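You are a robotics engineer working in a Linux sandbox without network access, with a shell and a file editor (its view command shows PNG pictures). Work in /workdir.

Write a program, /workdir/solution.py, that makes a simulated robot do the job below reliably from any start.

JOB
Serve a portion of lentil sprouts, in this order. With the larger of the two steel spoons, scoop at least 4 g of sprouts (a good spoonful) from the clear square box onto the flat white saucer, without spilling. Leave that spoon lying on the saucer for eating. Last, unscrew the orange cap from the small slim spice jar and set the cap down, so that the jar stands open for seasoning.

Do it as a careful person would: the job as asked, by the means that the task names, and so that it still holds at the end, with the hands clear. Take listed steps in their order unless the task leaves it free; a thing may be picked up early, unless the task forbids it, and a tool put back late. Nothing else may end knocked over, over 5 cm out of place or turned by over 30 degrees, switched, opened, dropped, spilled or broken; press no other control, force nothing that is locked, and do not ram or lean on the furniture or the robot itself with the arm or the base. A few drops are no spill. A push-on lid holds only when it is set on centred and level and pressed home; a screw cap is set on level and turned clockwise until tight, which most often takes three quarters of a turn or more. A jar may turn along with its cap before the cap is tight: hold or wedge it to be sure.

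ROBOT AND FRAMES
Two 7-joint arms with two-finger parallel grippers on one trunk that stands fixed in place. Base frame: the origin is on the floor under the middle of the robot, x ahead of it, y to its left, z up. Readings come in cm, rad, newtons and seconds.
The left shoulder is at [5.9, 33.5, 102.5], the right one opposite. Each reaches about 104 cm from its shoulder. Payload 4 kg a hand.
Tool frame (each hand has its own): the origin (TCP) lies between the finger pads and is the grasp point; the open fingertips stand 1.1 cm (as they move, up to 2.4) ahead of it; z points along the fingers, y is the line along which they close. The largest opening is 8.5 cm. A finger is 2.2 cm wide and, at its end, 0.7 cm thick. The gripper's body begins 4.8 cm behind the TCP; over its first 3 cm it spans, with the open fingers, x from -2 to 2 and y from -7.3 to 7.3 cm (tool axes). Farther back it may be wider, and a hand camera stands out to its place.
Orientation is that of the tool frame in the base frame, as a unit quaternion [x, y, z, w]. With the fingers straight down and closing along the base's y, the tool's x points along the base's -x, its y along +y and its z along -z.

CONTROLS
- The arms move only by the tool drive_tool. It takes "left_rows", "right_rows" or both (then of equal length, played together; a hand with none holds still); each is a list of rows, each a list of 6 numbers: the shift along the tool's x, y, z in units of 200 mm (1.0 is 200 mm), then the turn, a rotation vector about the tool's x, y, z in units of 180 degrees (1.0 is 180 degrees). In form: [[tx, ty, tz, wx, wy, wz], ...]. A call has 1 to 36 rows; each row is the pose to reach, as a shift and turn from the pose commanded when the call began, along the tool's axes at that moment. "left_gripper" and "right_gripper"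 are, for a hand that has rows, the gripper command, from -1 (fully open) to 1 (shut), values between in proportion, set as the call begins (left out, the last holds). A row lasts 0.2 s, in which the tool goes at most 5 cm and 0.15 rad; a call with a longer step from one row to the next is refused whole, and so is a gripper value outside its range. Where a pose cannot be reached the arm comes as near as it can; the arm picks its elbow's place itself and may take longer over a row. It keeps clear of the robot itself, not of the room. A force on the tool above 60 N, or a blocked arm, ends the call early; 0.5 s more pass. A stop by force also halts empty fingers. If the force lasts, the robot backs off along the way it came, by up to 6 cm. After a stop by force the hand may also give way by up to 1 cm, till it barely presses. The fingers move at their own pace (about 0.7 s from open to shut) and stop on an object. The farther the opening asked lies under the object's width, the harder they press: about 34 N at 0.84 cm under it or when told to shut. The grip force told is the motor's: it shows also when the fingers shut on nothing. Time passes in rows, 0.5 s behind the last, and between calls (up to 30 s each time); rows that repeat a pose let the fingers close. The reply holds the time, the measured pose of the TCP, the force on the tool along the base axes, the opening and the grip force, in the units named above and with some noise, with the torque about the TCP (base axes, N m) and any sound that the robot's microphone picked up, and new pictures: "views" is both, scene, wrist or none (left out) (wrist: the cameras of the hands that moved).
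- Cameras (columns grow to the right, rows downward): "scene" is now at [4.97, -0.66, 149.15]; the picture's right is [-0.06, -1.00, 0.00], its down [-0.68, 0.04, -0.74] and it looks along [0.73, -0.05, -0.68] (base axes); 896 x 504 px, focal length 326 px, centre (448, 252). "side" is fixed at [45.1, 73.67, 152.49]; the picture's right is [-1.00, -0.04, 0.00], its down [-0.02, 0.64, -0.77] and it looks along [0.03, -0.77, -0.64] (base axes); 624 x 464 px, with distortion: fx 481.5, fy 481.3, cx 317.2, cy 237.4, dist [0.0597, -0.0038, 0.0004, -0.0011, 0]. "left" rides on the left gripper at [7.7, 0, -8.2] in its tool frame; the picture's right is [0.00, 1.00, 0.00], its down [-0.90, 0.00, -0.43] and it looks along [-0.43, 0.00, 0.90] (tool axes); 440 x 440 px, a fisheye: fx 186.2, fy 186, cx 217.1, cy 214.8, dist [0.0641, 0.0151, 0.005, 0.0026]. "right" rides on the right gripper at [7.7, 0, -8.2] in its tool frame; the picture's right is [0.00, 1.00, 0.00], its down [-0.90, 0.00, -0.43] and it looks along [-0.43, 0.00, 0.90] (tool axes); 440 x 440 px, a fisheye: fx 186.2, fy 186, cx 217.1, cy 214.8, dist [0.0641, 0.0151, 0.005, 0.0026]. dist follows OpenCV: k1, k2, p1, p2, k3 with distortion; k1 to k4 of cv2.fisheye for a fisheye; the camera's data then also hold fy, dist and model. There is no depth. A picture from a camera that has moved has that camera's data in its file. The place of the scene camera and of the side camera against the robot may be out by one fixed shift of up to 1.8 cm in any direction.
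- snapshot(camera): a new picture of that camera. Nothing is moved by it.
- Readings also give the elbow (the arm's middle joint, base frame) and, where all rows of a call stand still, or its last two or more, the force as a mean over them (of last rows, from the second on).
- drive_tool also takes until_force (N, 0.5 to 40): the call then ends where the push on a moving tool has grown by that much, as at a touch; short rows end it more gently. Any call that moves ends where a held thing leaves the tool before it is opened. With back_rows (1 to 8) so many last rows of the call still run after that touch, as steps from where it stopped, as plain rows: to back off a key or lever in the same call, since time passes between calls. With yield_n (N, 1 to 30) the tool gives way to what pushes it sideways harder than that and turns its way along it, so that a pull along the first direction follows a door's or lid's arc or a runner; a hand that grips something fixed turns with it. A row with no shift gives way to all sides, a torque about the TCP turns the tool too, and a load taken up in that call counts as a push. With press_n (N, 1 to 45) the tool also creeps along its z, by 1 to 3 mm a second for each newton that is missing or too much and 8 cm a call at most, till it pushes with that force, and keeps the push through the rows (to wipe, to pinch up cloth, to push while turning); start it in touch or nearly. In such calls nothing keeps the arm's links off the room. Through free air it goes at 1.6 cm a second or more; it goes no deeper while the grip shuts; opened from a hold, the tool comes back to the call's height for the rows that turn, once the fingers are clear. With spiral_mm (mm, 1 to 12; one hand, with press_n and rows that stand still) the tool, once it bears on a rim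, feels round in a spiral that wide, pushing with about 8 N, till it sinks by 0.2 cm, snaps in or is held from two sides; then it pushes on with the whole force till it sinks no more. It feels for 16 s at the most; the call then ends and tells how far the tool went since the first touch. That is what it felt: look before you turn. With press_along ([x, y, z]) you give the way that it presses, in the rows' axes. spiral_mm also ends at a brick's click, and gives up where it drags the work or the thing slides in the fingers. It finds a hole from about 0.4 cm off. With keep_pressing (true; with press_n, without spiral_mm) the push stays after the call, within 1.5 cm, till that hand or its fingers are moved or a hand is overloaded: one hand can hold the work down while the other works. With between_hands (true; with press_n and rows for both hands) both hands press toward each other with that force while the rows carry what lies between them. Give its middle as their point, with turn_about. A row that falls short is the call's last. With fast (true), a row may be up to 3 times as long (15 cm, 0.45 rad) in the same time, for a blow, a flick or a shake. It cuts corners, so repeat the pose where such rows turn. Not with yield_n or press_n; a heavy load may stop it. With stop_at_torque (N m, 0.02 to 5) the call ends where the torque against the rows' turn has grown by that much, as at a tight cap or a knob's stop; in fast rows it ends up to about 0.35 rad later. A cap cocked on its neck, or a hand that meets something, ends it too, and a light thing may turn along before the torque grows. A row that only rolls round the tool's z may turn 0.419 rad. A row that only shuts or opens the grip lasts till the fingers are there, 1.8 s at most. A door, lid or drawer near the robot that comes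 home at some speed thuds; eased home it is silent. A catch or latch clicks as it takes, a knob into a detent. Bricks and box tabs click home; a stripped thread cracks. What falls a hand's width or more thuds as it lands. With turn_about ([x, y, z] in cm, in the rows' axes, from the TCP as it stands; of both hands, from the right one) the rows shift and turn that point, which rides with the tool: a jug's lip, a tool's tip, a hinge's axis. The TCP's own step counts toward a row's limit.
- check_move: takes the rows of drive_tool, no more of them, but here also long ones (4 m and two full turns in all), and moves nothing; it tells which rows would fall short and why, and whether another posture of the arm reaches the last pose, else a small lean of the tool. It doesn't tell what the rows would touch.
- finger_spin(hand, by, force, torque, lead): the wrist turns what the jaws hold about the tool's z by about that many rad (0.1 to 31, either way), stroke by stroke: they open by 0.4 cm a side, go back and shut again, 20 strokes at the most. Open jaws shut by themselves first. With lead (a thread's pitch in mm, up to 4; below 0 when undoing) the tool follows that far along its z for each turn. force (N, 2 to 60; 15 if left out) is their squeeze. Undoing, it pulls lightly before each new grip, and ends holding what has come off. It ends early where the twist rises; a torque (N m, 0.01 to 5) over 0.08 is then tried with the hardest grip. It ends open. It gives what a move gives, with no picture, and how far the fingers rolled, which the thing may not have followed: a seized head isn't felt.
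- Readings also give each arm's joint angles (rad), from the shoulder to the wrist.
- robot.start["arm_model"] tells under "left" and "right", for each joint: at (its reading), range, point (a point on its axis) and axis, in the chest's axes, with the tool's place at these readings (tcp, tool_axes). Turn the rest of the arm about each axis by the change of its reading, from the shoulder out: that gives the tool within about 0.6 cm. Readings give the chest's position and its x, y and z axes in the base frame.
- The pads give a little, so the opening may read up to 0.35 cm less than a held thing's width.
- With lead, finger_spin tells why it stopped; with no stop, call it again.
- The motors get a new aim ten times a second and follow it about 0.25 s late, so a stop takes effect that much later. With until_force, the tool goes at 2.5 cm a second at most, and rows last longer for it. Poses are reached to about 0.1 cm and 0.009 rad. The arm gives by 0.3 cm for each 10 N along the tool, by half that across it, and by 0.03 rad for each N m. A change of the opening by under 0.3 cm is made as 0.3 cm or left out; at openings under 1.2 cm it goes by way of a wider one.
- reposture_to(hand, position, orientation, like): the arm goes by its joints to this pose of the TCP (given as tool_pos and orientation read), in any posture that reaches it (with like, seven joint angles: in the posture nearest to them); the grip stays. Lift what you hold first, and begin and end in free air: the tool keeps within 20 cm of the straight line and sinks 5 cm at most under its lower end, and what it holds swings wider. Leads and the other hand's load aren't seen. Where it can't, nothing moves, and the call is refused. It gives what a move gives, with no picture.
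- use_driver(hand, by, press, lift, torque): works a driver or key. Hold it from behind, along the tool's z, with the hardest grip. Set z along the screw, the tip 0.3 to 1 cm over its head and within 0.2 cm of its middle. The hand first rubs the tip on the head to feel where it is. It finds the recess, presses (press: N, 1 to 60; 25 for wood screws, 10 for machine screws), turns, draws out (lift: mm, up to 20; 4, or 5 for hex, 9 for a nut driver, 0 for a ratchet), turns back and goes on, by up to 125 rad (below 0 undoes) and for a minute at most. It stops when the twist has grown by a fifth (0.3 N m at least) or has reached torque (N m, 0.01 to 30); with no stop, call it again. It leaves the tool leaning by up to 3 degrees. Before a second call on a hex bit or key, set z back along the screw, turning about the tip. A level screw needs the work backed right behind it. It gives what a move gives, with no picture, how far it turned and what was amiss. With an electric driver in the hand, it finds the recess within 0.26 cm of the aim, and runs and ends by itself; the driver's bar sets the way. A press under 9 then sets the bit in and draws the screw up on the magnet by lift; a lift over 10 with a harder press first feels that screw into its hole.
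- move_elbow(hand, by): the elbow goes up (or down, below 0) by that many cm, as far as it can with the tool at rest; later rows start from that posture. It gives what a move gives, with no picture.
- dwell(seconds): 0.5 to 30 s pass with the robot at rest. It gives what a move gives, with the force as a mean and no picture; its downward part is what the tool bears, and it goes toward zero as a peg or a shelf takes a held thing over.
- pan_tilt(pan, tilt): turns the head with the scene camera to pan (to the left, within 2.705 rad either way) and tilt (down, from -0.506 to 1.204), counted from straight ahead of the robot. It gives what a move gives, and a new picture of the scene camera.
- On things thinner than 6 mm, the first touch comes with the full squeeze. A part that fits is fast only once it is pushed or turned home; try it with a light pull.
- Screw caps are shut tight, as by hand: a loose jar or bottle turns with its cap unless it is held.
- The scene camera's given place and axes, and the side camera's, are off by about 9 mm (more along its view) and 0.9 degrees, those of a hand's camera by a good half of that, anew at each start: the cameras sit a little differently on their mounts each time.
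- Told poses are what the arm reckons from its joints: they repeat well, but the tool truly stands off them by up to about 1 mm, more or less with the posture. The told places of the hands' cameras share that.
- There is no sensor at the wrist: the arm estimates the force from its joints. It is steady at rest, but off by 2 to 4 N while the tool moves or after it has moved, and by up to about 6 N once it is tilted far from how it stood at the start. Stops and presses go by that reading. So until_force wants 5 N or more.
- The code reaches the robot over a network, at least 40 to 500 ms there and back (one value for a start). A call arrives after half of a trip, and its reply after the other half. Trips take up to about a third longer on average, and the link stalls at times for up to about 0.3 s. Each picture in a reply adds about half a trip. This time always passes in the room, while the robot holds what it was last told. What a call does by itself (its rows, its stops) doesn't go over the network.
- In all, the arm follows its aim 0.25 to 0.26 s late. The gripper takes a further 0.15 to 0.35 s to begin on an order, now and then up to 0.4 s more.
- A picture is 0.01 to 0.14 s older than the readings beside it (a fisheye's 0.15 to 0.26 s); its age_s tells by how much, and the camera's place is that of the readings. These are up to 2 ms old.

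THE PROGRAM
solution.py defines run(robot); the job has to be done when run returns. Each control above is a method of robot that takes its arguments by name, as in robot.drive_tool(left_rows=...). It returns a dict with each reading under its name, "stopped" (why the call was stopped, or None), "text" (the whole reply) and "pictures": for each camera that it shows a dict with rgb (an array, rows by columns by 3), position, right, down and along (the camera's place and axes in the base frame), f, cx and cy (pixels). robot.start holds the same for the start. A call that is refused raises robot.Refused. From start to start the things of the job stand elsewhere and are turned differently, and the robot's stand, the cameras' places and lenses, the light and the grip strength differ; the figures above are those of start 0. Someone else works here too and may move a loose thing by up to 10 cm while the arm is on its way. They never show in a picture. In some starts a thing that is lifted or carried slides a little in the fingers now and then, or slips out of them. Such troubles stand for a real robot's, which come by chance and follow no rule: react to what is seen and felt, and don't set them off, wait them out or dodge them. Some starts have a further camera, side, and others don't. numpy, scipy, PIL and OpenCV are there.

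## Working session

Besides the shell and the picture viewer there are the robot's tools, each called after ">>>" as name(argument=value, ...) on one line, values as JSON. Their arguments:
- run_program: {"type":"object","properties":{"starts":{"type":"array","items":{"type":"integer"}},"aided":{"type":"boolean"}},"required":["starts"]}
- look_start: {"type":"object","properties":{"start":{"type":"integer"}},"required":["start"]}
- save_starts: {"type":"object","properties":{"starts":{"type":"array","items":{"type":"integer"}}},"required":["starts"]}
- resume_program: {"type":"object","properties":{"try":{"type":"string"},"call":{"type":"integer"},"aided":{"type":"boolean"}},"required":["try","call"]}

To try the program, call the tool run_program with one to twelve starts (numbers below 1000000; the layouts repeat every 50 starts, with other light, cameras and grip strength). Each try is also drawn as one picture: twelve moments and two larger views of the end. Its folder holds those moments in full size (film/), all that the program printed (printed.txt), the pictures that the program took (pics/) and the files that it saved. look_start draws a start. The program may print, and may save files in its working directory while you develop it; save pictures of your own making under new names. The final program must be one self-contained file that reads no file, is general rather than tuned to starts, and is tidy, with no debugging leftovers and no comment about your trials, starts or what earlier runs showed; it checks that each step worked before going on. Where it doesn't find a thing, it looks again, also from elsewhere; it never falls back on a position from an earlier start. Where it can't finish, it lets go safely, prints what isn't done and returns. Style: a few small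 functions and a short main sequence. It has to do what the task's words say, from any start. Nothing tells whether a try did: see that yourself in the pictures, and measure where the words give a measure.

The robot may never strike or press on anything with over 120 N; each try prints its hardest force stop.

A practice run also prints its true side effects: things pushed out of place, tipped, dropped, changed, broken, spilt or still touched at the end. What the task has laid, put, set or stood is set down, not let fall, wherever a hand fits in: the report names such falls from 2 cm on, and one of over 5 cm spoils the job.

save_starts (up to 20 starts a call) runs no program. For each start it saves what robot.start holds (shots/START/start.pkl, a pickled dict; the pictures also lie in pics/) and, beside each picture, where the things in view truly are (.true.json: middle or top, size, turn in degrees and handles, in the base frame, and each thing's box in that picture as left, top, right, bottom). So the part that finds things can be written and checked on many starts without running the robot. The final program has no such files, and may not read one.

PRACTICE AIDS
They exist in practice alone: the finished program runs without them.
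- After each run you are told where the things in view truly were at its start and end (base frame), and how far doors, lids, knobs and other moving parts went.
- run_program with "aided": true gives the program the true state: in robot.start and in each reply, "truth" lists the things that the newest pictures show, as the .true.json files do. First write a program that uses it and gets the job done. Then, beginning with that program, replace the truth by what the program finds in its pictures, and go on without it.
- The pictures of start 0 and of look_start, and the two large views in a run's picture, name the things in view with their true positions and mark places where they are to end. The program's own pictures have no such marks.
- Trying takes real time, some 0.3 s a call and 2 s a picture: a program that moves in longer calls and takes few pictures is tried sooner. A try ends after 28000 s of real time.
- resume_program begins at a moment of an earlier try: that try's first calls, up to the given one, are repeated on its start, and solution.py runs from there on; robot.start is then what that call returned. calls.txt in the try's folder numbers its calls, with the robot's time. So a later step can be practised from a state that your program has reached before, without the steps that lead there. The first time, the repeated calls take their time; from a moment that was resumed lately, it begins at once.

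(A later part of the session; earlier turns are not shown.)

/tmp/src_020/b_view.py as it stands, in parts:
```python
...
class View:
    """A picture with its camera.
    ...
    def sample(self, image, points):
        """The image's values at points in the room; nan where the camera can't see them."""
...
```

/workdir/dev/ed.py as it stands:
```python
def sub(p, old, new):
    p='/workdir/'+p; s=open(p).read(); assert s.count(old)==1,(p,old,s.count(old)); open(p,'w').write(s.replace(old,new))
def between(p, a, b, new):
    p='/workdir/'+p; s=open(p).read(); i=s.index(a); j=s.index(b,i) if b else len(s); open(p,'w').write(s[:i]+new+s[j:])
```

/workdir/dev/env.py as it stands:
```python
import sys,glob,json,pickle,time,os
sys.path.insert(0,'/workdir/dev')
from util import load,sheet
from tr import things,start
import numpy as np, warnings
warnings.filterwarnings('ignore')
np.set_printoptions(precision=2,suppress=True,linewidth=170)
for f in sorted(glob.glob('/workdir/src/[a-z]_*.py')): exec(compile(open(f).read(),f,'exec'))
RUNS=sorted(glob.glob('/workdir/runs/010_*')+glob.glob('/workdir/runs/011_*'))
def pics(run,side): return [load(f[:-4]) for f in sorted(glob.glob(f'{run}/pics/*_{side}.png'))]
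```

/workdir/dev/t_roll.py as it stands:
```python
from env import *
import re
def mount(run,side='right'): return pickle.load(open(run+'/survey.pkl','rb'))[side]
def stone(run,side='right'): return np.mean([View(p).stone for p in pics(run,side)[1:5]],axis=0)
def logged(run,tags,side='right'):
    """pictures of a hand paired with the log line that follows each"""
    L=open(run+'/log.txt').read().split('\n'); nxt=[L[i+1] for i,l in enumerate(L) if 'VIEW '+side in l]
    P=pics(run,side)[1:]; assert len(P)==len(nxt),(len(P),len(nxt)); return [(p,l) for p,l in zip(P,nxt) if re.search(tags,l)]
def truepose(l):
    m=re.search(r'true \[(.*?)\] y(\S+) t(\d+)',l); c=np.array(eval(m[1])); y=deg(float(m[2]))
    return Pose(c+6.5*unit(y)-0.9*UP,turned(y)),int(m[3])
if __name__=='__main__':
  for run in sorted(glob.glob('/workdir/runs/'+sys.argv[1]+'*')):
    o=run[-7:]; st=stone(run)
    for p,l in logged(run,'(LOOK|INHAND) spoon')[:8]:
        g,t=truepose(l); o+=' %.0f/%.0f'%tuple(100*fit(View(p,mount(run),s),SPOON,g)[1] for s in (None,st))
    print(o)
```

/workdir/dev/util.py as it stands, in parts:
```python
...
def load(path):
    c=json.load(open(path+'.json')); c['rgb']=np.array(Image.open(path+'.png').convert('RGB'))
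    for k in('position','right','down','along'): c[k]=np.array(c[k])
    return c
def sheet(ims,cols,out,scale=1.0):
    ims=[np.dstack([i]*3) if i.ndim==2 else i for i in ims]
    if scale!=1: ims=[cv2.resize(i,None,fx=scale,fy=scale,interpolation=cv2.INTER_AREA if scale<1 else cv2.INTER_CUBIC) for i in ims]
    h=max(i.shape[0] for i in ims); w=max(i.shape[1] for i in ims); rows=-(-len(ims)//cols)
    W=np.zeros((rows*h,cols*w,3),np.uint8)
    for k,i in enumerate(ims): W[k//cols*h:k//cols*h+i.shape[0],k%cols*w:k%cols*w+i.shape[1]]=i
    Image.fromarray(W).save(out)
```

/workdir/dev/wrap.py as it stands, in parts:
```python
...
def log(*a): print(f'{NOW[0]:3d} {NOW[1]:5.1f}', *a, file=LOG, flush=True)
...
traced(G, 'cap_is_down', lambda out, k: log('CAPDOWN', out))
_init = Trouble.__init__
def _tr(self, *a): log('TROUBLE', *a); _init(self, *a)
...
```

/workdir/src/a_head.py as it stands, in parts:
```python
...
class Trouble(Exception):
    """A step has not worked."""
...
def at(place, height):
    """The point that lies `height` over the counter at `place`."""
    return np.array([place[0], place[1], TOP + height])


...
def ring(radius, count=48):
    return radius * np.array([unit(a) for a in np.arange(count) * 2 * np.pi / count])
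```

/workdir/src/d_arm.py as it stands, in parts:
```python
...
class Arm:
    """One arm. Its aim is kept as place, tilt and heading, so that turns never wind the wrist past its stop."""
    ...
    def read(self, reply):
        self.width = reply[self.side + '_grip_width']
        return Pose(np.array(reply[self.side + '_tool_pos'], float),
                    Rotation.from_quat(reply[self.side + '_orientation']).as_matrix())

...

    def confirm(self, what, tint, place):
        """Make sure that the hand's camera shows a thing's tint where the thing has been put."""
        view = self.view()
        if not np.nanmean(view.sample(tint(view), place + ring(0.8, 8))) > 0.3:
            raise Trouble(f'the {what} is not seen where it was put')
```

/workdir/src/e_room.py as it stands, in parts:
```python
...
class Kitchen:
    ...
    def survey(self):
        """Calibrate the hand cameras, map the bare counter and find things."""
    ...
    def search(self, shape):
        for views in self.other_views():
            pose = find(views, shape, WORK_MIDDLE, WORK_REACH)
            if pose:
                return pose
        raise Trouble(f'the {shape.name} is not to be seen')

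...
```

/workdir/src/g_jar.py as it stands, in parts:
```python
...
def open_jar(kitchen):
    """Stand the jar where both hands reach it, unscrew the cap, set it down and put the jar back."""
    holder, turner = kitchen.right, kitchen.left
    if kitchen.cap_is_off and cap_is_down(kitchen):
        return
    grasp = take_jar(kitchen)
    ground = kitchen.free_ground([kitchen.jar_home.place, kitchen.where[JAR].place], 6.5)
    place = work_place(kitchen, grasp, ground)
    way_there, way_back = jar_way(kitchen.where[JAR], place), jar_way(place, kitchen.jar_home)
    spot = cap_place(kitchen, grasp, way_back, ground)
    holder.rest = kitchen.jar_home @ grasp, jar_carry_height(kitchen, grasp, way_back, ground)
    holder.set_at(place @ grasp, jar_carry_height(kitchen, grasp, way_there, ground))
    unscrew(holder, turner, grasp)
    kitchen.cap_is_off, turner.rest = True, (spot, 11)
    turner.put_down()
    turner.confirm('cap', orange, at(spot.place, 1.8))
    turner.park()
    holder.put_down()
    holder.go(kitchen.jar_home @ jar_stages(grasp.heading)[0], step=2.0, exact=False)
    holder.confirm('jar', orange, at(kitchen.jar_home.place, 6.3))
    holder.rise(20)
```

>>> run_program(starts=[0,4,9,17,18,28,19,22,23,25,26,34], aided=true)

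```text
start 0: the program ran to its end; ended at 141 s after 77 calls; force stops 0; side effects: none; picture: runs/021_start0/film.png
truly, at the start (base frame, cm): spoon middle [51.6, -15.6, 90.9], turned -35.0 degrees; sprout box middle [56.0, 3.1, 93.3], turned -90.0 degrees; saucer middle [51.6, 31.1, 90.9], turned 74.0 degrees; spice jar middle [74.3, -0.3, 95.0], turned -140.0 degrees; lid middle [74.3, -0.3, 99.4], turned -140.0 degrees
truly, at the end (base frame, cm): spoon middle [51.6, -15.6, 90.9], turned -35.0 degrees; sprout box middle [56.0, 3.1, 93.3], turned -90.0 degrees; saucer middle [51.6, 31.1, 90.9], turned 74.0 degrees; spice jar middle [74.3, -0.3, 95.0], turned -140.0 degrees; kitchen scale middle [77.5, -33.2, 90.9], turned -90.0 degrees; box lid middle [100.0, -8.0, 90.5], turned -90.0 degrees; kitchen scale tare button middle [68.9, -38.7, 91.9], slid to -0.0 (shut 0.0, open 0.2); jar lid middle [105.0, -28.5, 97.4], turned -90.0 degrees; bottle cap middle [88.4, 29.3, 108.6], turned -70.0 degrees; lentil jar middle [105.0, -28.5, 93.9], turned -90.0 degrees; oil bottle middle [88.4, 29.3, 99.6], turned -70.0 degrees; lid middle [66.3, 41.7, 90.9], turned 126.0 degrees
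truly, parts that move: top counter drawer slides from 0 (shut) to 475 (open) mm: 0 at the start, 0 to 0 on the way, 0 at the end; mill head turns from 0 (shut) to 360 (open) degrees: 0 at the start, 0 to 0 on the way, 0 at the end; kitchen scale tare button slides from 0 (shut) to 2 (open) mm: -0 at the start, -0 to -0 on the way, -0 at the end; dial turns from 0 (shut) to 355 (open) degrees: 0 at the start, 0 to 0 on the way, 0 at the end; second counter drawer slides from 0 (shut) to 475 (open) mm: 0 at the start, 0 to 0 on the way, 0 at the end

start 4: the program ran to its end; ended at 177 s after 77 calls; force stops 0; side effects: none; picture: runs/021_start4/film.png
truly, at the start (base frame, cm): spoon middle [47.0, -28.8, 90.9], turned 153.0 degrees; sprout box middle [51.0, -7.1, 93.3], turned -90.0 degrees; saucer middle [46.9, 15.7, 90.9], turned 61.0 degrees; spice jar middle [66.5, -8.5, 95.0], turned 179.0 degrees; lid middle [66.5, -8.5, 99.4], turned 179.0 degrees; tumbler middle [70.0, 34.9, 94.6], turned -90.0 degrees; oil bottle middle [83.4, 24.3, 99.6], turned -70.0 degrees
truly, at the end (base frame, cm): spoon middle [47.0, -28.8, 90.9], turned 153.0 degrees; sprout box middle [51.0, -7.1, 93.3], turned -90.0 degrees; saucer middle [46.9, 15.7, 90.9], turned 61.0 degrees; spice jar middle [66.3, -8.5, 95.0], turned 178.0 degrees; kitchen scale middle [72.5, -38.2, 90.9], turned -90.0 degrees; kitchen scale tare button middle [63.9, -43.7, 91.9], slid to -0.0 (shut 0.0, open 0.2); box lid middle [95.0, -13.0, 90.5], turned -90.0 degrees; dial middle [95.0, -45.0, 94.8], turned to 0.0 degrees (shut 0.0, open 355.0); lid middle [62.6, 21.5, 90.9], turned 117.0 degrees; kitchen timer middle [95.0, -45.0, 91.7], turned -90.0 degrees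; bottle cap middle [83.4, 24.3, 108.6], turned -70.0 degrees; cereal bowl middle [71.0, -58.0, 93.4], turned -90.0 degrees
truly, parts that move: kitchen scale tare button slides from 0 (shut) to 2 (open) mm: -0 at the start, -0 to -0 on the way, -0 at the end; mill head turns from 0 (shut) to 360 (open) degrees: 0 at the start, 0 to 0 on the way, 0 at the end; top counter drawer slides from 0 (shut) to 475 (open) mm: 0 at the start, 0 to 0 on the way, 0 at the end; dial turns from 0 (shut) to 355 (open) degrees: 0 at the start, 0 to 0 on the way, 0 at the end

start 9: the program ran to its end; ended at 156 s after 76 calls; force stops 0; side effects: none; picture: runs/021_start9/film.png
truly, at the start (base frame, cm): spoon middle [42.2, -37.8, 90.9], turned 69.0 degrees; sprout box middle [46.5, -2.6, 93.3], turned -119.0 degrees; saucer middle [46.0, 18.7, 90.9], turned -90.0 degrees; spice jar middle [70.7, -2.3, 95.0], turned 93.0 degrees; kitchen scale tare button middle [58.9, -38.7, 91.9], slid to -0.0 (shut 0.0, open 0.2); kitchen scale middle [67.5, -33.2, 90.9], turned -90.0 degrees; lid middle [70.7, -2.3, 99.4], turned 93.0 degrees
truly, at the end (base frame, cm): spoon middle [42.2, -37.8, 90.9], turned 69.0 degrees; sprout box middle [46.5, -2.6, 93.3], turned -119.0 degrees; saucer middle [46.0, 18.7, 90.9], turned -90.0 degrees; spice jar middle [70.6, -2.3, 95.0], turned 94.0 degrees; box lid middle [90.0, -8.0, 90.5], turned -90.0 degrees; kitchen scale middle [67.5, -33.2, 90.9], turned -90.0 degrees; lid middle [60.8, 17.6, 90.9], turned 69.0 degrees; kitchen scale tare button middle [58.9, -38.7, 91.9], slid to -0.0 (shut 0.0, open 0.2); jar lid middle [95.0, -28.5, 97.4], turned -90.0 degrees; lentil jar middle [95.0, -28.5, 93.9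], turned -90.0 degrees; bottle cap middle [78.4, 29.3, 108.6], turned -70.0 degrees; dial middle [90.0, -40.0, 94.8], turned to 0.0 degrees (shut 0.0, open 355.0); cupboard lamp switch rocker middle [108.4, -8.0, 114.3], turned to -7.0 degrees (shut -7.0, open 7.0); tumbler middle [65.0, 41.7, 94.6], turned -90.0 degrees; kitchen timer middle [90.0, -40.0, 91.7], turned -90.0 degrees; teaspoon middle [63.0, 51.7, 90.7], turned 10.0 degrees
truly, parts that move: kitchen scale tare button slides from 0 (shut) to 2 (open) mm: -0 at the start, -0 to -0 on the way, -0 at the end; top counter drawer slides from 0 (shut) to 475 (open) mm: 0 at the start, 0 to 0 on the way, 0 at the end; mill head turns from 0 (shut) to 360 (open) degrees: 0 at the start, 0 to 0 on the way, 0 at the end; kettle switch turns from 0 (shut) to 14 (open) degrees: 0 at the start, 0 to 0 on the way, 0 at the end; dial turns from 0 (shut) to 355 (open) degrees: 0 at the start, 0 to 0 on the way, 0 at the end; kettle lid turns from 0 (shut) to 82 (open) degrees: -0 at the start, -0 to -0 on the way, -0 at the end; cupboard lamp switch rocker turns from -7 (shut) to 7 (open) degrees: -7 at the start, -7 to -7 on the way, -7 at the end

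start 17: the program ran to its end; ended at 127 s after 69 calls; force stops 0; side effects: none; picture: runs/021_start17/film.png
truly, at the start (base frame, cm): spoon middle [63.0, -14.9, 90.9], turned 88.0 degrees; sprout box middle [46.0, 6.2, 93.3], turned -90.0 degrees; saucer middle [42.0, 27.2, 90.9], turned 110.0 degrees; spice jar middle [64.1, 23.5, 95.0], turned -111.0 degrees; lid middle [64.1, 23.5, 99.4], turned -111.0 degrees; kitchen scale middle [67.5, -38.2, 90.9], turned -90.0 degrees; kitchen scale tare button middle [58.9, -43.7, 91.9], slid to -0.0 (shut 0.0, open 0.2)
truly, at the end (base frame, cm): spoon middle [63.0, -14.9, 90.9], turned 88.0 degrees; sprout box middle [46.0, 6.2, 93.3], turned -90.0 degrees; saucer middle [42.0, 27.2, 90.9], turned 110.0 degrees; spice jar middle [64.1, 23.5, 95.0], turned -111.0 degrees; bottle cap middle [78.4, 24.3, 108.6], turned -70.0 degrees; oil bottle middle [78.4, 24.3, 99.6], turned -70.0 degrees; lid middle [56.2, 31.5, 90.9], turned 168.0 degrees; lemon middle [91.3, 34.7, 95.8], turned -10.0 degrees; fruit dish middle [92.5, 31.3, 93.8], turned -90.0 degrees; tumbler middle [65.0, 48.2, 94.6], turned -90.0 degrees; lemon middle [95.5, 29.3, 95.8], turned 50.0 degrees; box lid middle [90.0, -13.0, 90.5], turned -90.0 degrees; top counter drawer middle [52.7, 53.0, 77.8], slid to 0.0 (shut 0.0, open 47.5); teaspoon middle [63.0, 58.2, 90.7], turned 10.0 degrees
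truly, parts that move: kitchen scale tare button slides from 0 (shut) to 2 (open) mm: -0 at the start, -0 to -0 on the way, -0 at the end; top counter drawer slides from 0 (shut) to 475 (open) mm: 0 at the start, 0 to 0 on the way, 0 at the end; mill head turns from 0 (shut) to 360 (open) degrees: 0 at the start, 0 to 0 on the way, 0 at the end; kettle switch turns from 0 (shut) to 14 (open) degrees: 0 at the start, 0 to 0 on the way, 0 at the end; dial turns from 0 (shut) to 355 (open) degrees: 0 at the start, 0 to 0 on the way, 0 at the end; second counter drawer slides from 0 (shut) to 475 (open) mm: 0 at the start, 0 to 0 on the way, 0 at the end

start 18: the program ran to its end; ended at 144 s after 75 calls; force stops 0; side effects: none; picture: runs/021_start18/film.png
truly, at the start (base frame, cm): spoon middle [56.0, -32.3, 90.9], turned -55.0 degrees; sprout box middle [56.0, -2.1, 93.3], turned -90.0 degrees; saucer middle [57.3, 17.6, 90.9], turned 83.0 degrees; spice jar middle [83.3, 19.5, 95.0], turned 94.0 degrees
truly, at the end (base frame, cm): spoon middle [56.0, -32.3, 90.9], turned -55.0 degrees; sprout box middle [56.0, -2.1, 93.3], turned -90.0 degrees; saucer middle [57.3, 17.6, 90.9], turned 83.0 degrees; spice jar middle [83.4, 19.3, 95.0], turned 94.0 degrees; bottle cap middle [88.4, 29.3, 108.6], turned -70.0 degrees; oil bottle middle [88.4, 29.3, 99.6], turned -70.0 degrees; tumbler middle [75.0, 39.9, 94.6], turned -90.0 degrees; box lid middle [100.0, -8.0, 90.5], turned -90.0 degrees; lemon middle [105.5, 34.3, 95.8], turned 50.0 degrees; fruit dish middle [102.5, 36.3, 93.8], turned -90.0 degrees; lid middle [65.3, 39.7, 90.9], turned 64.0 degrees; lemon middle [101.3, 39.7, 95.8], turned -10.0 degrees; cupboard lamp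 switch rocker middle [118.4, -8.0, 114.3], turned to -7.0 degrees (shut -7.0, open 7.0); teaspoon middle [73.0, 49.9, 90.7], turned 10.0 degrees; mill head middle [84.0, 55.9, 102.1], turned to 0.0 degrees (shut 0.0, open 360.0)
truly, parts that move: mill head turns from 0 (shut) to 360 (open) degrees: 0 at the start, 0 to 0 on the way, 0 at the end; top counter drawer slides from 0 (shut) to 475 (open) mm: 0 at the start, 0 to 0 on the way, 0 at the end; kitchen scale tare button slides from 0 (shut) to 2 (open) mm: -0 at the start, -0 to -0 on the way, -0 at the end; cupboard lamp switch rocker turns from -7 (shut) to 7 (open) degrees: -7 at the start, -7 to -7 on the way, -7 at the end; second counter drawer slides from 0 (shut) to 475 (open) mm: 0 at the start, 0 to 0 on the way, 0 at the end

start 28: the program ran to its end; ended at 151 s after 76 calls; force stops 0; side effects: none; picture: runs/021_start28/film.png
truly, at the start (base frame, cm): spoon middle [65.0, -16.0, 90.9], turned 18.0 degrees; sprout box middle [48.0, 3.0, 93.3], turned -90.0 degrees; saucer middle [53.5, 25.9, 90.9], turned -129.0 degrees; spice jar middle [61.0, 11.0, 95.0], turned 4.0 degrees; lid middle [61.0, 11.0, 99.4], turned 4.0 degrees; tumbler middle [67.0, 45.0, 94.6], turned -90.0 degrees; kitchen scale tare button middle [68.9, -43.7, 91.9], slid to -0.0 (shut 0.0, open 0.2)
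truly, at the end (base frame, cm): spoon middle [65.0, -16.0, 90.9], turned 18.0 degrees; sprout box middle [47.8, 3.0, 93.3], turned -89.0 degrees; saucer middle [53.5, 25.9, 90.9], turned -129.0 degrees; spice jar middle [61.0, 10.8, 95.0], turned 5.0 degrees; lid middle [69.0, 25.0, 90.9], turned -127.0 degrees; bottle cap middle [88.4, 24.3, 108.6], turned -70.0 degrees; oil bottle middle [88.4, 24.3, 99.6], turned -70.0 degrees; tumbler middle [67.0, 45.0, 94.6], turned -90.0 degrees; box lid middle [100.0, -13.0, 90.5], turned -90.0 degrees; teaspoon middle [65.0, 55.0, 90.7], turned 10.0 degrees
truly, parts that move: kitchen scale tare button slides from 0 (shut) to 2 (open) mm: -0 at the start, -0 to -0 on the way, -0 at the end; mill head turns from 0 (shut) to 360 (open) degrees: 0 at the start, 0 to 0 on the way, 0 at the end; top counter drawer slides from 0 (shut) to 475 (open) mm: 0 at the start, 0 to 0 on the way, 0 at the end; second counter drawer slides from 0 (shut) to 475 (open) mm: 0 at the start, 0 to 0 on the way, 0 at the end

start 19: the program ran to its end; ended at 143 s after 75 calls; force stops 0; side effects: none; picture: runs/021_start19/film.png
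truly, at the start (base frame, cm): spoon middle [50.5, -22.3, 90.9], turned -150.0 degrees; sprout box middle [53.5, 6.4, 93.3], turned 81.0 degrees; saucer middle [48.6, 28.7, 90.9], turned 118.0 degrees; spice jar middle [72.3, -1.5, 95.0], turned -16.0 degrees; lid middle [72.3, -1.5, 99.4], turned -16.0 degrees; bottle cap middle [83.4, 19.3, 108.6], turned -70.0 degrees; tumbler middle [70.0, 45.2, 94.6], turned -90.0 degrees; oil bottle middle [83.4, 19.3, 99.6], turned -70.0 degrees; kitchen scale tare button middle [63.9, -48.7, 91.9], slid to -0.0 (shut 0.0, open 0.2)
truly, at the end (base frame, cm): spoon middle [50.5, -22.3, 90.9], turned -150.0 degrees; sprout box middle [53.5, 6.4, 93.3], turned 81.0 degrees; saucer middle [48.6, 28.7, 90.9], turned 118.0 degrees; spice jar middle [72.2, -1.5, 95.0], turned -16.0 degrees; bottle cap middle [83.4, 19.3, 108.6], turned -70.0 degrees; box lid middle [95.0, -18.0, 90.5], turned -90.0 degrees; oil bottle middle [83.4, 19.3, 99.6], turned -70.0 degrees; lid middle [40.2, -5.4, 90.9], turned -72.0 degrees; kitchen scale middle [72.5, -43.2, 90.9], turned -90.0 degrees; kitchen scale tare button middle [63.9, -48.7, 91.9], slid to -0.0 (shut 0.0, open 0.2)
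truly, parts that move: kitchen scale tare button slides from 0 (shut) to 2 (open) mm: -0 at the start, -0 to -0 on the way, -0 at the end; top counter drawer slides from 0 (shut) to 475 (open) mm: 0 at the start, 0 to 0 on the way, 0 at the end; mill head turns from 0 (shut) to 360 (open) degrees: 0 at the start, 0 to 0 on the way, 0 at the end; left bowl cupboard door turns from 0 (shut) to 108 (open) degrees: 0 at the start, 0 to 0 on the way, 0 at the end

start 22: the program ran to its end; ended at 176 s after 78 calls; force stops 0; side effects: none; picture: runs/021_start22/film.png
truly, at the start (base frame, cm): spoon middle [49.1, -30.3, 90.9], turned -104.0 degrees; sprout box middle [56.0, -5.3, 93.3], turned -90.0 degrees; saucer middle [56.0, 15.9, 90.9], turned -26.0 degrees; spice jar middle [73.1, -2.2, 95.0], turned -179.0 degrees; lid middle [73.1, -2.2, 99.4], turned -179.0 degrees; kitchen scale tare button middle [68.9, -43.7, 91.9], slid to -0.0 (shut 0.0, open 0.2)
truly, at the end (base frame, cm): spoon middle [49.1, -30.3, 90.9], turned -104.0 degrees; sprout box middle [56.0, -5.3, 93.3], turned -90.0 degrees; saucer middle [56.0, 15.9, 90.9], turned -26.0 degrees; spice jar middle [73.1, -2.1, 95.0], turned 179.0 degrees; box lid middle [100.0, -13.0, 90.5], turned -90.0 degrees; kitchen scale middle [77.5, -38.2, 90.9], turned -90.0 degrees; bottle cap middle [88.4, 24.3, 108.6], turned -70.0 degrees; kitchen scale tare button middle [68.9, -43.7, 91.9], slid to -0.0 (shut 0.0, open 0.2); oil bottle middle [88.4, 24.3, 99.6], turned -70.0 degrees; lid middle [59.1, 31.6, 90.9], turned 124.0 degrees; lentil jar middle [105.0, -33.5, 93.9], turned -90.0 degrees
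truly, parts that move: kitchen scale tare button slides from 0 (shut) to 2 (open) mm: -0 at the start, -0 to -0 on the way, -0 at the end; mill head turns from 0 (shut) to 360 (open) degrees: 0 at the start, 0 to 0 on the way, 0 at the end; top counter drawer slides from 0 (shut) to 475 (open) mm: 0 at the start, 0 to 0 on the way, 0 at the end; dial turns from 0 (shut) to 355 (open) degrees: 0 at the start, 0 to 0 on the way, 0 at the end; second counter drawer slides from 0 (shut) to 475 (open) mm: 0 at the start, 0 to 0 on the way, 0 at the end

start 23: the program ran to its end; ended at 152 s after 77 calls; force stops 0; side effects: none; picture: runs/021_start23/film.png
truly, at the start (base frame, cm): spoon middle [65.4, -18.0, 90.9], turned 138.0 degrees; sprout box middle [50.0, 3.0, 93.3], turned -90.0 degrees; saucer middle [53.6, 21.6, 90.9], turned 90.0 degrees; spice jar middle [61.0, 34.0, 95.0], turned 127.0 degrees; lid middle [61.0, 34.0, 99.4], turned 127.0 degrees; kitchen scale tare button middle [68.9, -43.7, 91.9], slid to -0.0 (shut 0.0, open 0.2); cereal bowl middle [76.0, -58.0, 93.4], turned -90.0 degrees; sponge middle [70.0, -74.5, 91.6]; kitchen scale middle [77.5, -38.2, 90.9], turned -90.0 degrees; tumbler middle [69.0, 45.0, 94.6], turned -90.0 degrees
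truly, at the end (base frame, cm): spoon middle [65.4, -18.0, 90.9], turned 138.0 degrees; sprout box middle [50.0, 3.0, 93.3], turned -90.0 degrees; saucer middle [53.6, 21.6, 90.9], turned 90.0 degrees; spice jar middle [61.1, 33.9, 95.0], turned 127.0 degrees; lid middle [49.0, 44.1, 90.9], turned 155.0 degrees; tumbler middle [69.0, 45.0, 94.6], turned -90.0 degrees; teaspoon middle [67.0, 55.0, 90.7], turned 10.0 degrees; bottle cap middle [88.4, 24.3, 108.6], turned -70.0 degrees; oil bottle middle [88.4, 24.3, 99.6], turned -70.0 degrees; mill head middle [78.0, 61.0, 102.1], turned to 0.0 degrees (shut 0.0, open 360.0); top counter drawer middle [62.7, 53.0, 77.8], slid to 0.0 (shut 0.0, open 47.5); pepper mill middle [78.0, 61.0, 95.1], turned -90.0 degrees
truly, parts that move: kitchen scale tare button slides from 0 (shut) to 2 (open) mm: -0 at the start, -0 to -0 on the way, -0 at the end; mill head turns from 0 (shut) to 360 (open) degrees: 0 at the start, 0 to 0 on the way, 0 at the end; top counter drawer slides from 0 (shut) to 475 (open) mm: 0 at the start, 0 to 0 on the way, 0 at the end; second counter drawer slides from 0 (shut) to 475 (open) mm: 0 at the start, 0 to 0 on the way, 0 at the end

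start 25: the program ran to its end; ended at 136 s after 77 calls; force stops 0; side effects: none; picture: runs/021_start25/film.png
truly, at the start (base frame, cm): spoon middle [50.9, -32.8, 90.9], turned 175.0 degrees; sprout box middle [59.1, -1.2, 93.3], turned 175.0 degrees; saucer middle [53.3, 20.7, 90.9], turned 158.0 degrees; spice jar middle [85.2, 11.0, 95.0], turned 68.0 degrees; kitchen scale tare button middle [68.9, -38.7, 91.9], slid to -0.0 (shut 0.0, open 0.2); kitchen scale middle [77.5, -33.2, 90.9], turned -90.0 degrees
truly, at the end (base frame, cm): spoon middle [50.9, -32.8, 90.9], turned 175.0 degrees; sprout box middle [59.1, -1.2, 93.3], turned 175.0 degrees; saucer middle [53.3, 20.7, 90.9], turned 158.0 degrees; spice jar middle [85.2, 11.0, 95.0], turned 66.0 degrees; bottle cap middle [88.4, 29.3, 108.6], turned -70.0 degrees; box lid middle [100.0, -8.0, 90.5], turned -90.0 degrees; oil bottle middle [88.4, 29.3, 99.6], turned -70.0 degrees; cupboard lamp switch rocker middle [118.5, -8.0, 114.3], turned to -7.0 degrees (shut -7.0, open 7.0); jar lid middle [105.0, -28.5, 97.4], turned -90.0 degrees; tumbler middle [75.1, 40.5, 94.6], turned -90.0 degrees; lemon middle [105.5, 34.3, 95.8], turned 50.0 degrees; kitchen scale middle [77.5, -33.2, 90.9], turned -90.0 degrees; fruit dish middle [102.5, 36.3, 93.8], turned -90.0 degrees; lentil jar middle [105.0, -28.5, 93.9], turned -90.0 degrees; lid middle [65.1, 40.9, 90.9], turned -19.0 degrees; lemon middle [101.3, 39.7, 95.8], turned -10.0 degrees
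truly, parts that move: kitchen scale tare button slides from 0 (shut) to 2 (open) mm: -0 at the start, -0 to -0 on the way, -0 at the end; mill head turns from 0 (shut) to 360 (open) degrees: 0 at the start, 0 to 0 on the way, 0 at the end; top counter drawer slides from 0 (shut) to 475 (open) mm: 0 at the start, 0 to 0 on the way, 0 at the end; cupboard lamp switch rocker turns from -7 (shut) to 7 (open) degrees: -7 at the start, -7 to -7 on the way, -7 at the end; second counter drawer slides from 0 (shut) to 475 (open) mm: 0 at the start, 0 to 0 on the way, 0 at the end

start 26: the program ran to its end; ended at 187 s after 95 calls; force stops 0; side effects: none; picture: runs/021_start26/film.png
truly, at the start (base frame, cm): spoon middle [57.3, -26.3, 90.9], turned -110.0 degrees; sprout box middle [55.7, -2.8, 93.3], turned -29.0 degrees; saucer middle [56.8, 22.7, 90.9], turned 71.0 degrees; spice jar middle [85.1, 18.4, 95.0], turned -104.0 degrees; kitchen scale middle [77.5, -33.2, 90.9], turned -90.0 degrees
truly, at the end (base frame, cm): spoon middle [57.3, -26.3, 90.9], turned -110.0 degrees; sprout box middle [55.7, -2.8, 93.3], turned -29.0 degrees; saucer middle [56.8, 22.7, 90.9], turned 71.0 degrees; spice jar middle [85.2, 18.4, 95.0], turned -104.0 degrees; lid middle [61.3, 40.0, 90.9], turned -158.0 degrees
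truly, parts that move: mill head turns from 0 (shut) to 360 (open) degrees: 0 at the start, 0 to 0 on the way, 0 at the end; top counter drawer slides from 0 (shut) to 475 (open) mm: 0 at the start, 0 to 0 on the way, 0 at the end; kitchen scale tare button slides from 0 (shut) to 2 (open) mm: -0 at the start, -0 to -0 on the way, -0 at the end; cupboard lamp switch rocker turns from -7 (shut) to 7 (open) degrees: -7 at the start, -7 to -7 on the way, -7 at the end; second counter drawer slides from 0 (shut) to 475 (open) mm: 0 at the start, 0 to 0 on the way, 0 at the end
Trouble: the jar is not seen where it was put

start 34: the program ran to its end; ended at 131 s after 75 calls; force stops 0; side effects: none; picture: runs/021_start34/film.png
truly, at the start (base frame, cm): spoon middle [57.4, -17.0, 90.9], turned -92.0 degrees; sprout box middle [49.4, 5.6, 93.3], turned -1.0 degrees; saucer middle [50.3, 25.7, 90.9], turned -179.0 degrees; spice jar middle [74.2, 32.6, 95.0], turned 62.0 degrees; tumbler middle [62.9, 40.0, 94.6], turned -90.0 degrees; lid middle [74.2, 32.6, 99.4], turned 62.0 degrees; teaspoon middle [60.9, 50.0, 90.7], turned 10.0 degrees
truly, at the end (base frame, cm): spoon middle [57.4, -17.0, 90.9], turned -92.0 degrees; sprout box middle [49.4, 5.6, 93.3], turned -1.0 degrees; saucer middle [50.3, 25.7, 90.9], turned -179.0 degrees; spice jar middle [74.2, 32.7, 95.0], turned 62.0 degrees; bottle cap middle [83.4, 19.3, 108.6], turned -70.0 degrees; oil bottle middle [83.4, 19.3, 99.6], turned -70.0 degrees; tumbler middle [62.9, 40.0, 94.6], turned -90.0 degrees; lemon middle [96.3, 29.7, 95.8], turned -10.0 degrees; lid middle [46.0, 40.7, 90.9], turned -4.0 degrees; fruit dish middle [97.5, 26.3, 93.8], turned -90.0 degrees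; lemon middle [100.5, 24.3, 95.8], turned 50.0 degrees; mill head middle [71.9, 56.0, 102.1], turned to 0.0 degrees (shut 0.0, open 360.0); teaspoon middle [60.9, 50.0, 90.7], turned 10.0 degrees; pepper mill middle [71.9, 56.0, 95.1], turned -90.0 degrees; top counter drawer middle [57.7, 48.0, 77.8], slid to 0.0 (shut 0.0, open 47.5); lid middle [75.0, 69.0, 112.7], turned -80.0 degrees
truly, parts that move: mill head turns from 0 (shut) to 360 (open) degrees: 0 at the start, 0 to 0 on the way, 0 at the end; kitchen scale tare button slides from 0 (shut) to 2 (open) mm: -0 at the start, -0 to -0 on the way, -0 at the end; top counter drawer slides from 0 (shut) to 475 (open) mm: 0 at the start, 0 to 0 on the way, 0 at the end; second counter drawer slides from 0 (shut) to 475 (open) mm: 0 at the start, 0 to 0 on the way, 0 at the end
```

```bash
cd /workdir; for d in runs/021_*; do echo -n "${d#*start}: "; python3 - $d <<'EOF'
import sys,re,numpy as np
L=open(sys.argv[1]+'/log.txt').read().split('\n'); o=''
F=[(float(np.linalg.norm(np.array(re.search(r'F \[(.*?)\]',l)[1].split(),float))),l.split()[1],l.split()[3]) for l in L if ' go ' in l]
o+=' '.join(f'{s}{t}:{f:.0f}N' for f,t,s in sorted(F)[::-1][:3])
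o+=' | '+' '.join(l[10:].replace('PLAN ','') for l in L if 'PLAN cap' in l or 'MOVED' in l or 'REFUS' in l)
o+=' | '+' '.join(re.search(r'err (\[.*?\]) (r\S+)',l).expand(r'\1 \2') for l in L if 'INHAND' in l)+f" reach{sum('REACH' in l for l in L)} chk{sum('check' in l for l in L)}"
print(re.sub(' +',' ',o))
EOF
done; cd dev; python3 - <<'EOF'
from t_roll import *
ims=[]
for run in sorted(glob.glob('/workdir/runs/021_*')):
    for p,l in logged(run,'CONFIRM jar|TROUBLE the jar'):
        ims.append(p['rgb'][60:300,140:300].copy())
sheet(ims,12,'/tmp/a.png',0.9)
EOF
```

```text
0: l84.1:6N r126.6:5N r70.0:5N | cap [66.32 41.64 92.3 ] 60 work [70.32 31.64] 84 h 4 | [ 0.01 -0.05 -0.06] r0.88 reach0 chk0
17: r67.3:10N r64.5:10N r122.2:9N | cap [56.21 31.32 92.3 ] 90 work [64.21 23.32] 92 h 1 | [ 0.06 -0.2 -0.04] r0.84 reach0 chk0
18: r135.4:6N r63.5:4N r139.1:4N | cap [65.36 39.59 92.3 ] 120 work [69.36 29.59] 90 h 1 | [ 0.05 -0.16 -0. ] r0.90 reach0 chk0
19: r130.9:5N r68.4:5N r138.1:4N | cap [40.22 -5.48 92.3 ] 90 work [ 48.22 -13.48] 76 h 1 | [-0.04 -0.01 -0.06] r0.85 reach0 chk0
22: r157.9:4N l129.8:4N l120.6:4N | cap [59.11 31.44 92.3 ] 120 work [69.11 25.44] 93 h 4 | [-0.02 -0.25 -0.25] r0.83 reach0 chk0
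23: r78.9:5N l99.5:4N l97.7:3N | cap [49.05 43.89 92.3 ] 120 work [69.05 25.89] 71 h 4 | [-0.03 -0.36 -0.05] r0.88 reach0 chk0
25: r131.9:6N r130.3:6N l89.5:6N | cap [65.17 40.97 92.3 ] 60 work [69.17 30.97] 79 h 4 | [ 0.05 -0.15 -0.01] r0.90 reach0 chk0
26: l91.2:5N r79.2:4N r67.0:4N | cap [61.25 40.36 92.3 ] 90 work [69.25 32.36] 85 h 1 | [ 0.21 0.19 -0.29] r0.83 reach0 chk0
28: r71.5:5N l98.5:3N r75.3:3N | cap [68.99 25. 92.3 ] 60 work [66.99 13. ] 91 h 1 | [-0.01 -0.1 -0.06] r0.89 reach0 chk1
34: l85.7:5N l93.2:4N l111.4:4N | cap [46.08 40.59 92.3 ] 90 work [70.08 26.59] 86 h 1 | [-0.06 -0.19 -0.04] r0.77 reach0 chk0
4: r176.9:5N r170.1:5N r168.1:4N | cap [62.48 21.4 92.3 ] 120 work [66.48 11.4 ] 92 h 4 | [-0. -0.17 -0.08] r0.89 reach0 chk0
9: l94.1:4N l114.6:4N r155.8:3N | cap [60.58 17.66 92.3 ] 120 work [64.58 7.65] 96 h 1 | [-0.08 0.14 -0.21] r0.87 reach0 chk0
```

View /tmp/a.png

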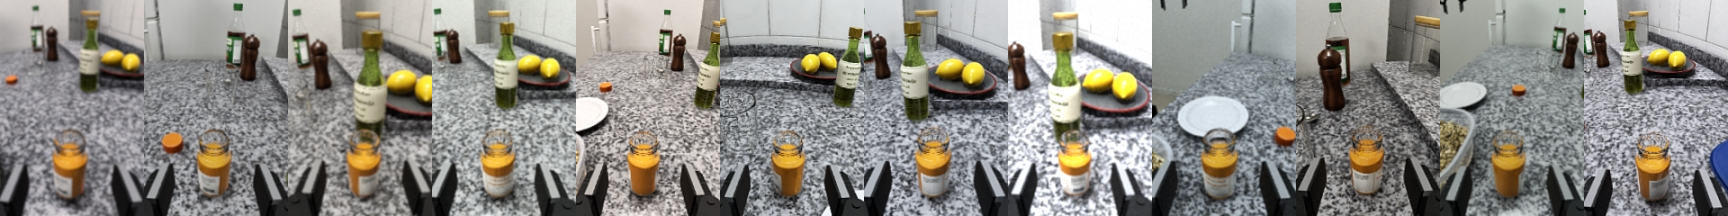

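```bash
cd /workdir/dev && python3 - <<'EOF'
from t_roll import *
for run in sorted(glob.glob('/workdir/runs/021_*')):
    S=pickle.load(open(run+'/survey.pkl','rb')); o=run[-7:]
    for p,l in logged(run,'CONFIRM jar|TROUBLE the jar'):
        v=View(p,S['right'],stone(run)); o+=' jar %.2f'%np.nanmean(v.sample(v.warm,at(S['where']['spice jar'][0],6.3)+ring(0.8,8)))
    c=np.array(re.search(r'PLAN cap \[(.*?)\]',open(run+'/log.txt').read())[1].split(),float)
    for p,l in logged(run,'CONFIRM cap','left'):
        v=View(p,S['left'],stone(run,'left')); o+=' cap %.2f'%np.nanmean(v.sample(v.warm,at(c,1.8)+ring(0.8,8)))
    print(o,end=';')
from ed import *
between('src/d_arm.py','    def confirm(',None,'''    def confirm(self, what, place):
        """Make sure that the hand's camera shows something orange where a thing has been put."""
        view = self.view()
        if not np.nanmean(view.sample(view.warm, place + ring(0.8, 8))) > 0.3:
            raise Trouble(f'the {what} is not seen where it was put')


''')
sub('src/g_jar.py',"'cap', orange, ","'cap', "); sub('src/g_jar.py',"'jar', orange, ","'jar', ")
s=open('wrap.py').read()
s=s.replace("_init = Trouble","""def _peek(arm, tag):
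    if arm.side == 'right' and arm.aim[1] > 0 and arm.width < 3: arm.view(); t = TRUTH.get('spoon', {}); log(tag, t.get('centre'), t.get('yaw'), t.get('tilt'))
_release = Arm.release
def _rel(self, *a): _peek(self, 'PRE'); _release(self, *a); _peek(self, 'POST')
Arm.release = _rel
_init = Trouble""")
open('wrap.py','w').write(s)
EOF
cd .. && dev/build.sh dev && (cd dev; python3 t_mock.py 0)
```

```text
_start0 jar 1.16 cap 0.90;start17 jar 1.16 cap 1.31;start18 jar 1.14 cap 1.10;start19 jar 1.11 cap 1.34;start22 jar 1.09 cap 1.09;start23 jar 1.20 cap 1.18;start25 jar 1.16 cap 0.82;start26 jar 1.00 cap 1.37;start28 jar 1.18 cap 0.91;start34 jar 1.25 cap 1.35;_start4 jar 1.16 cap 1.19;_start9 jar 1.08 cap 1.28;1074 solution.py
0 0 93 173 81 [ 30.   50.  114.   -0.    0.   -0.9] [ 71.55  -7.81 110.     1.18  -0.43   1.22]
```

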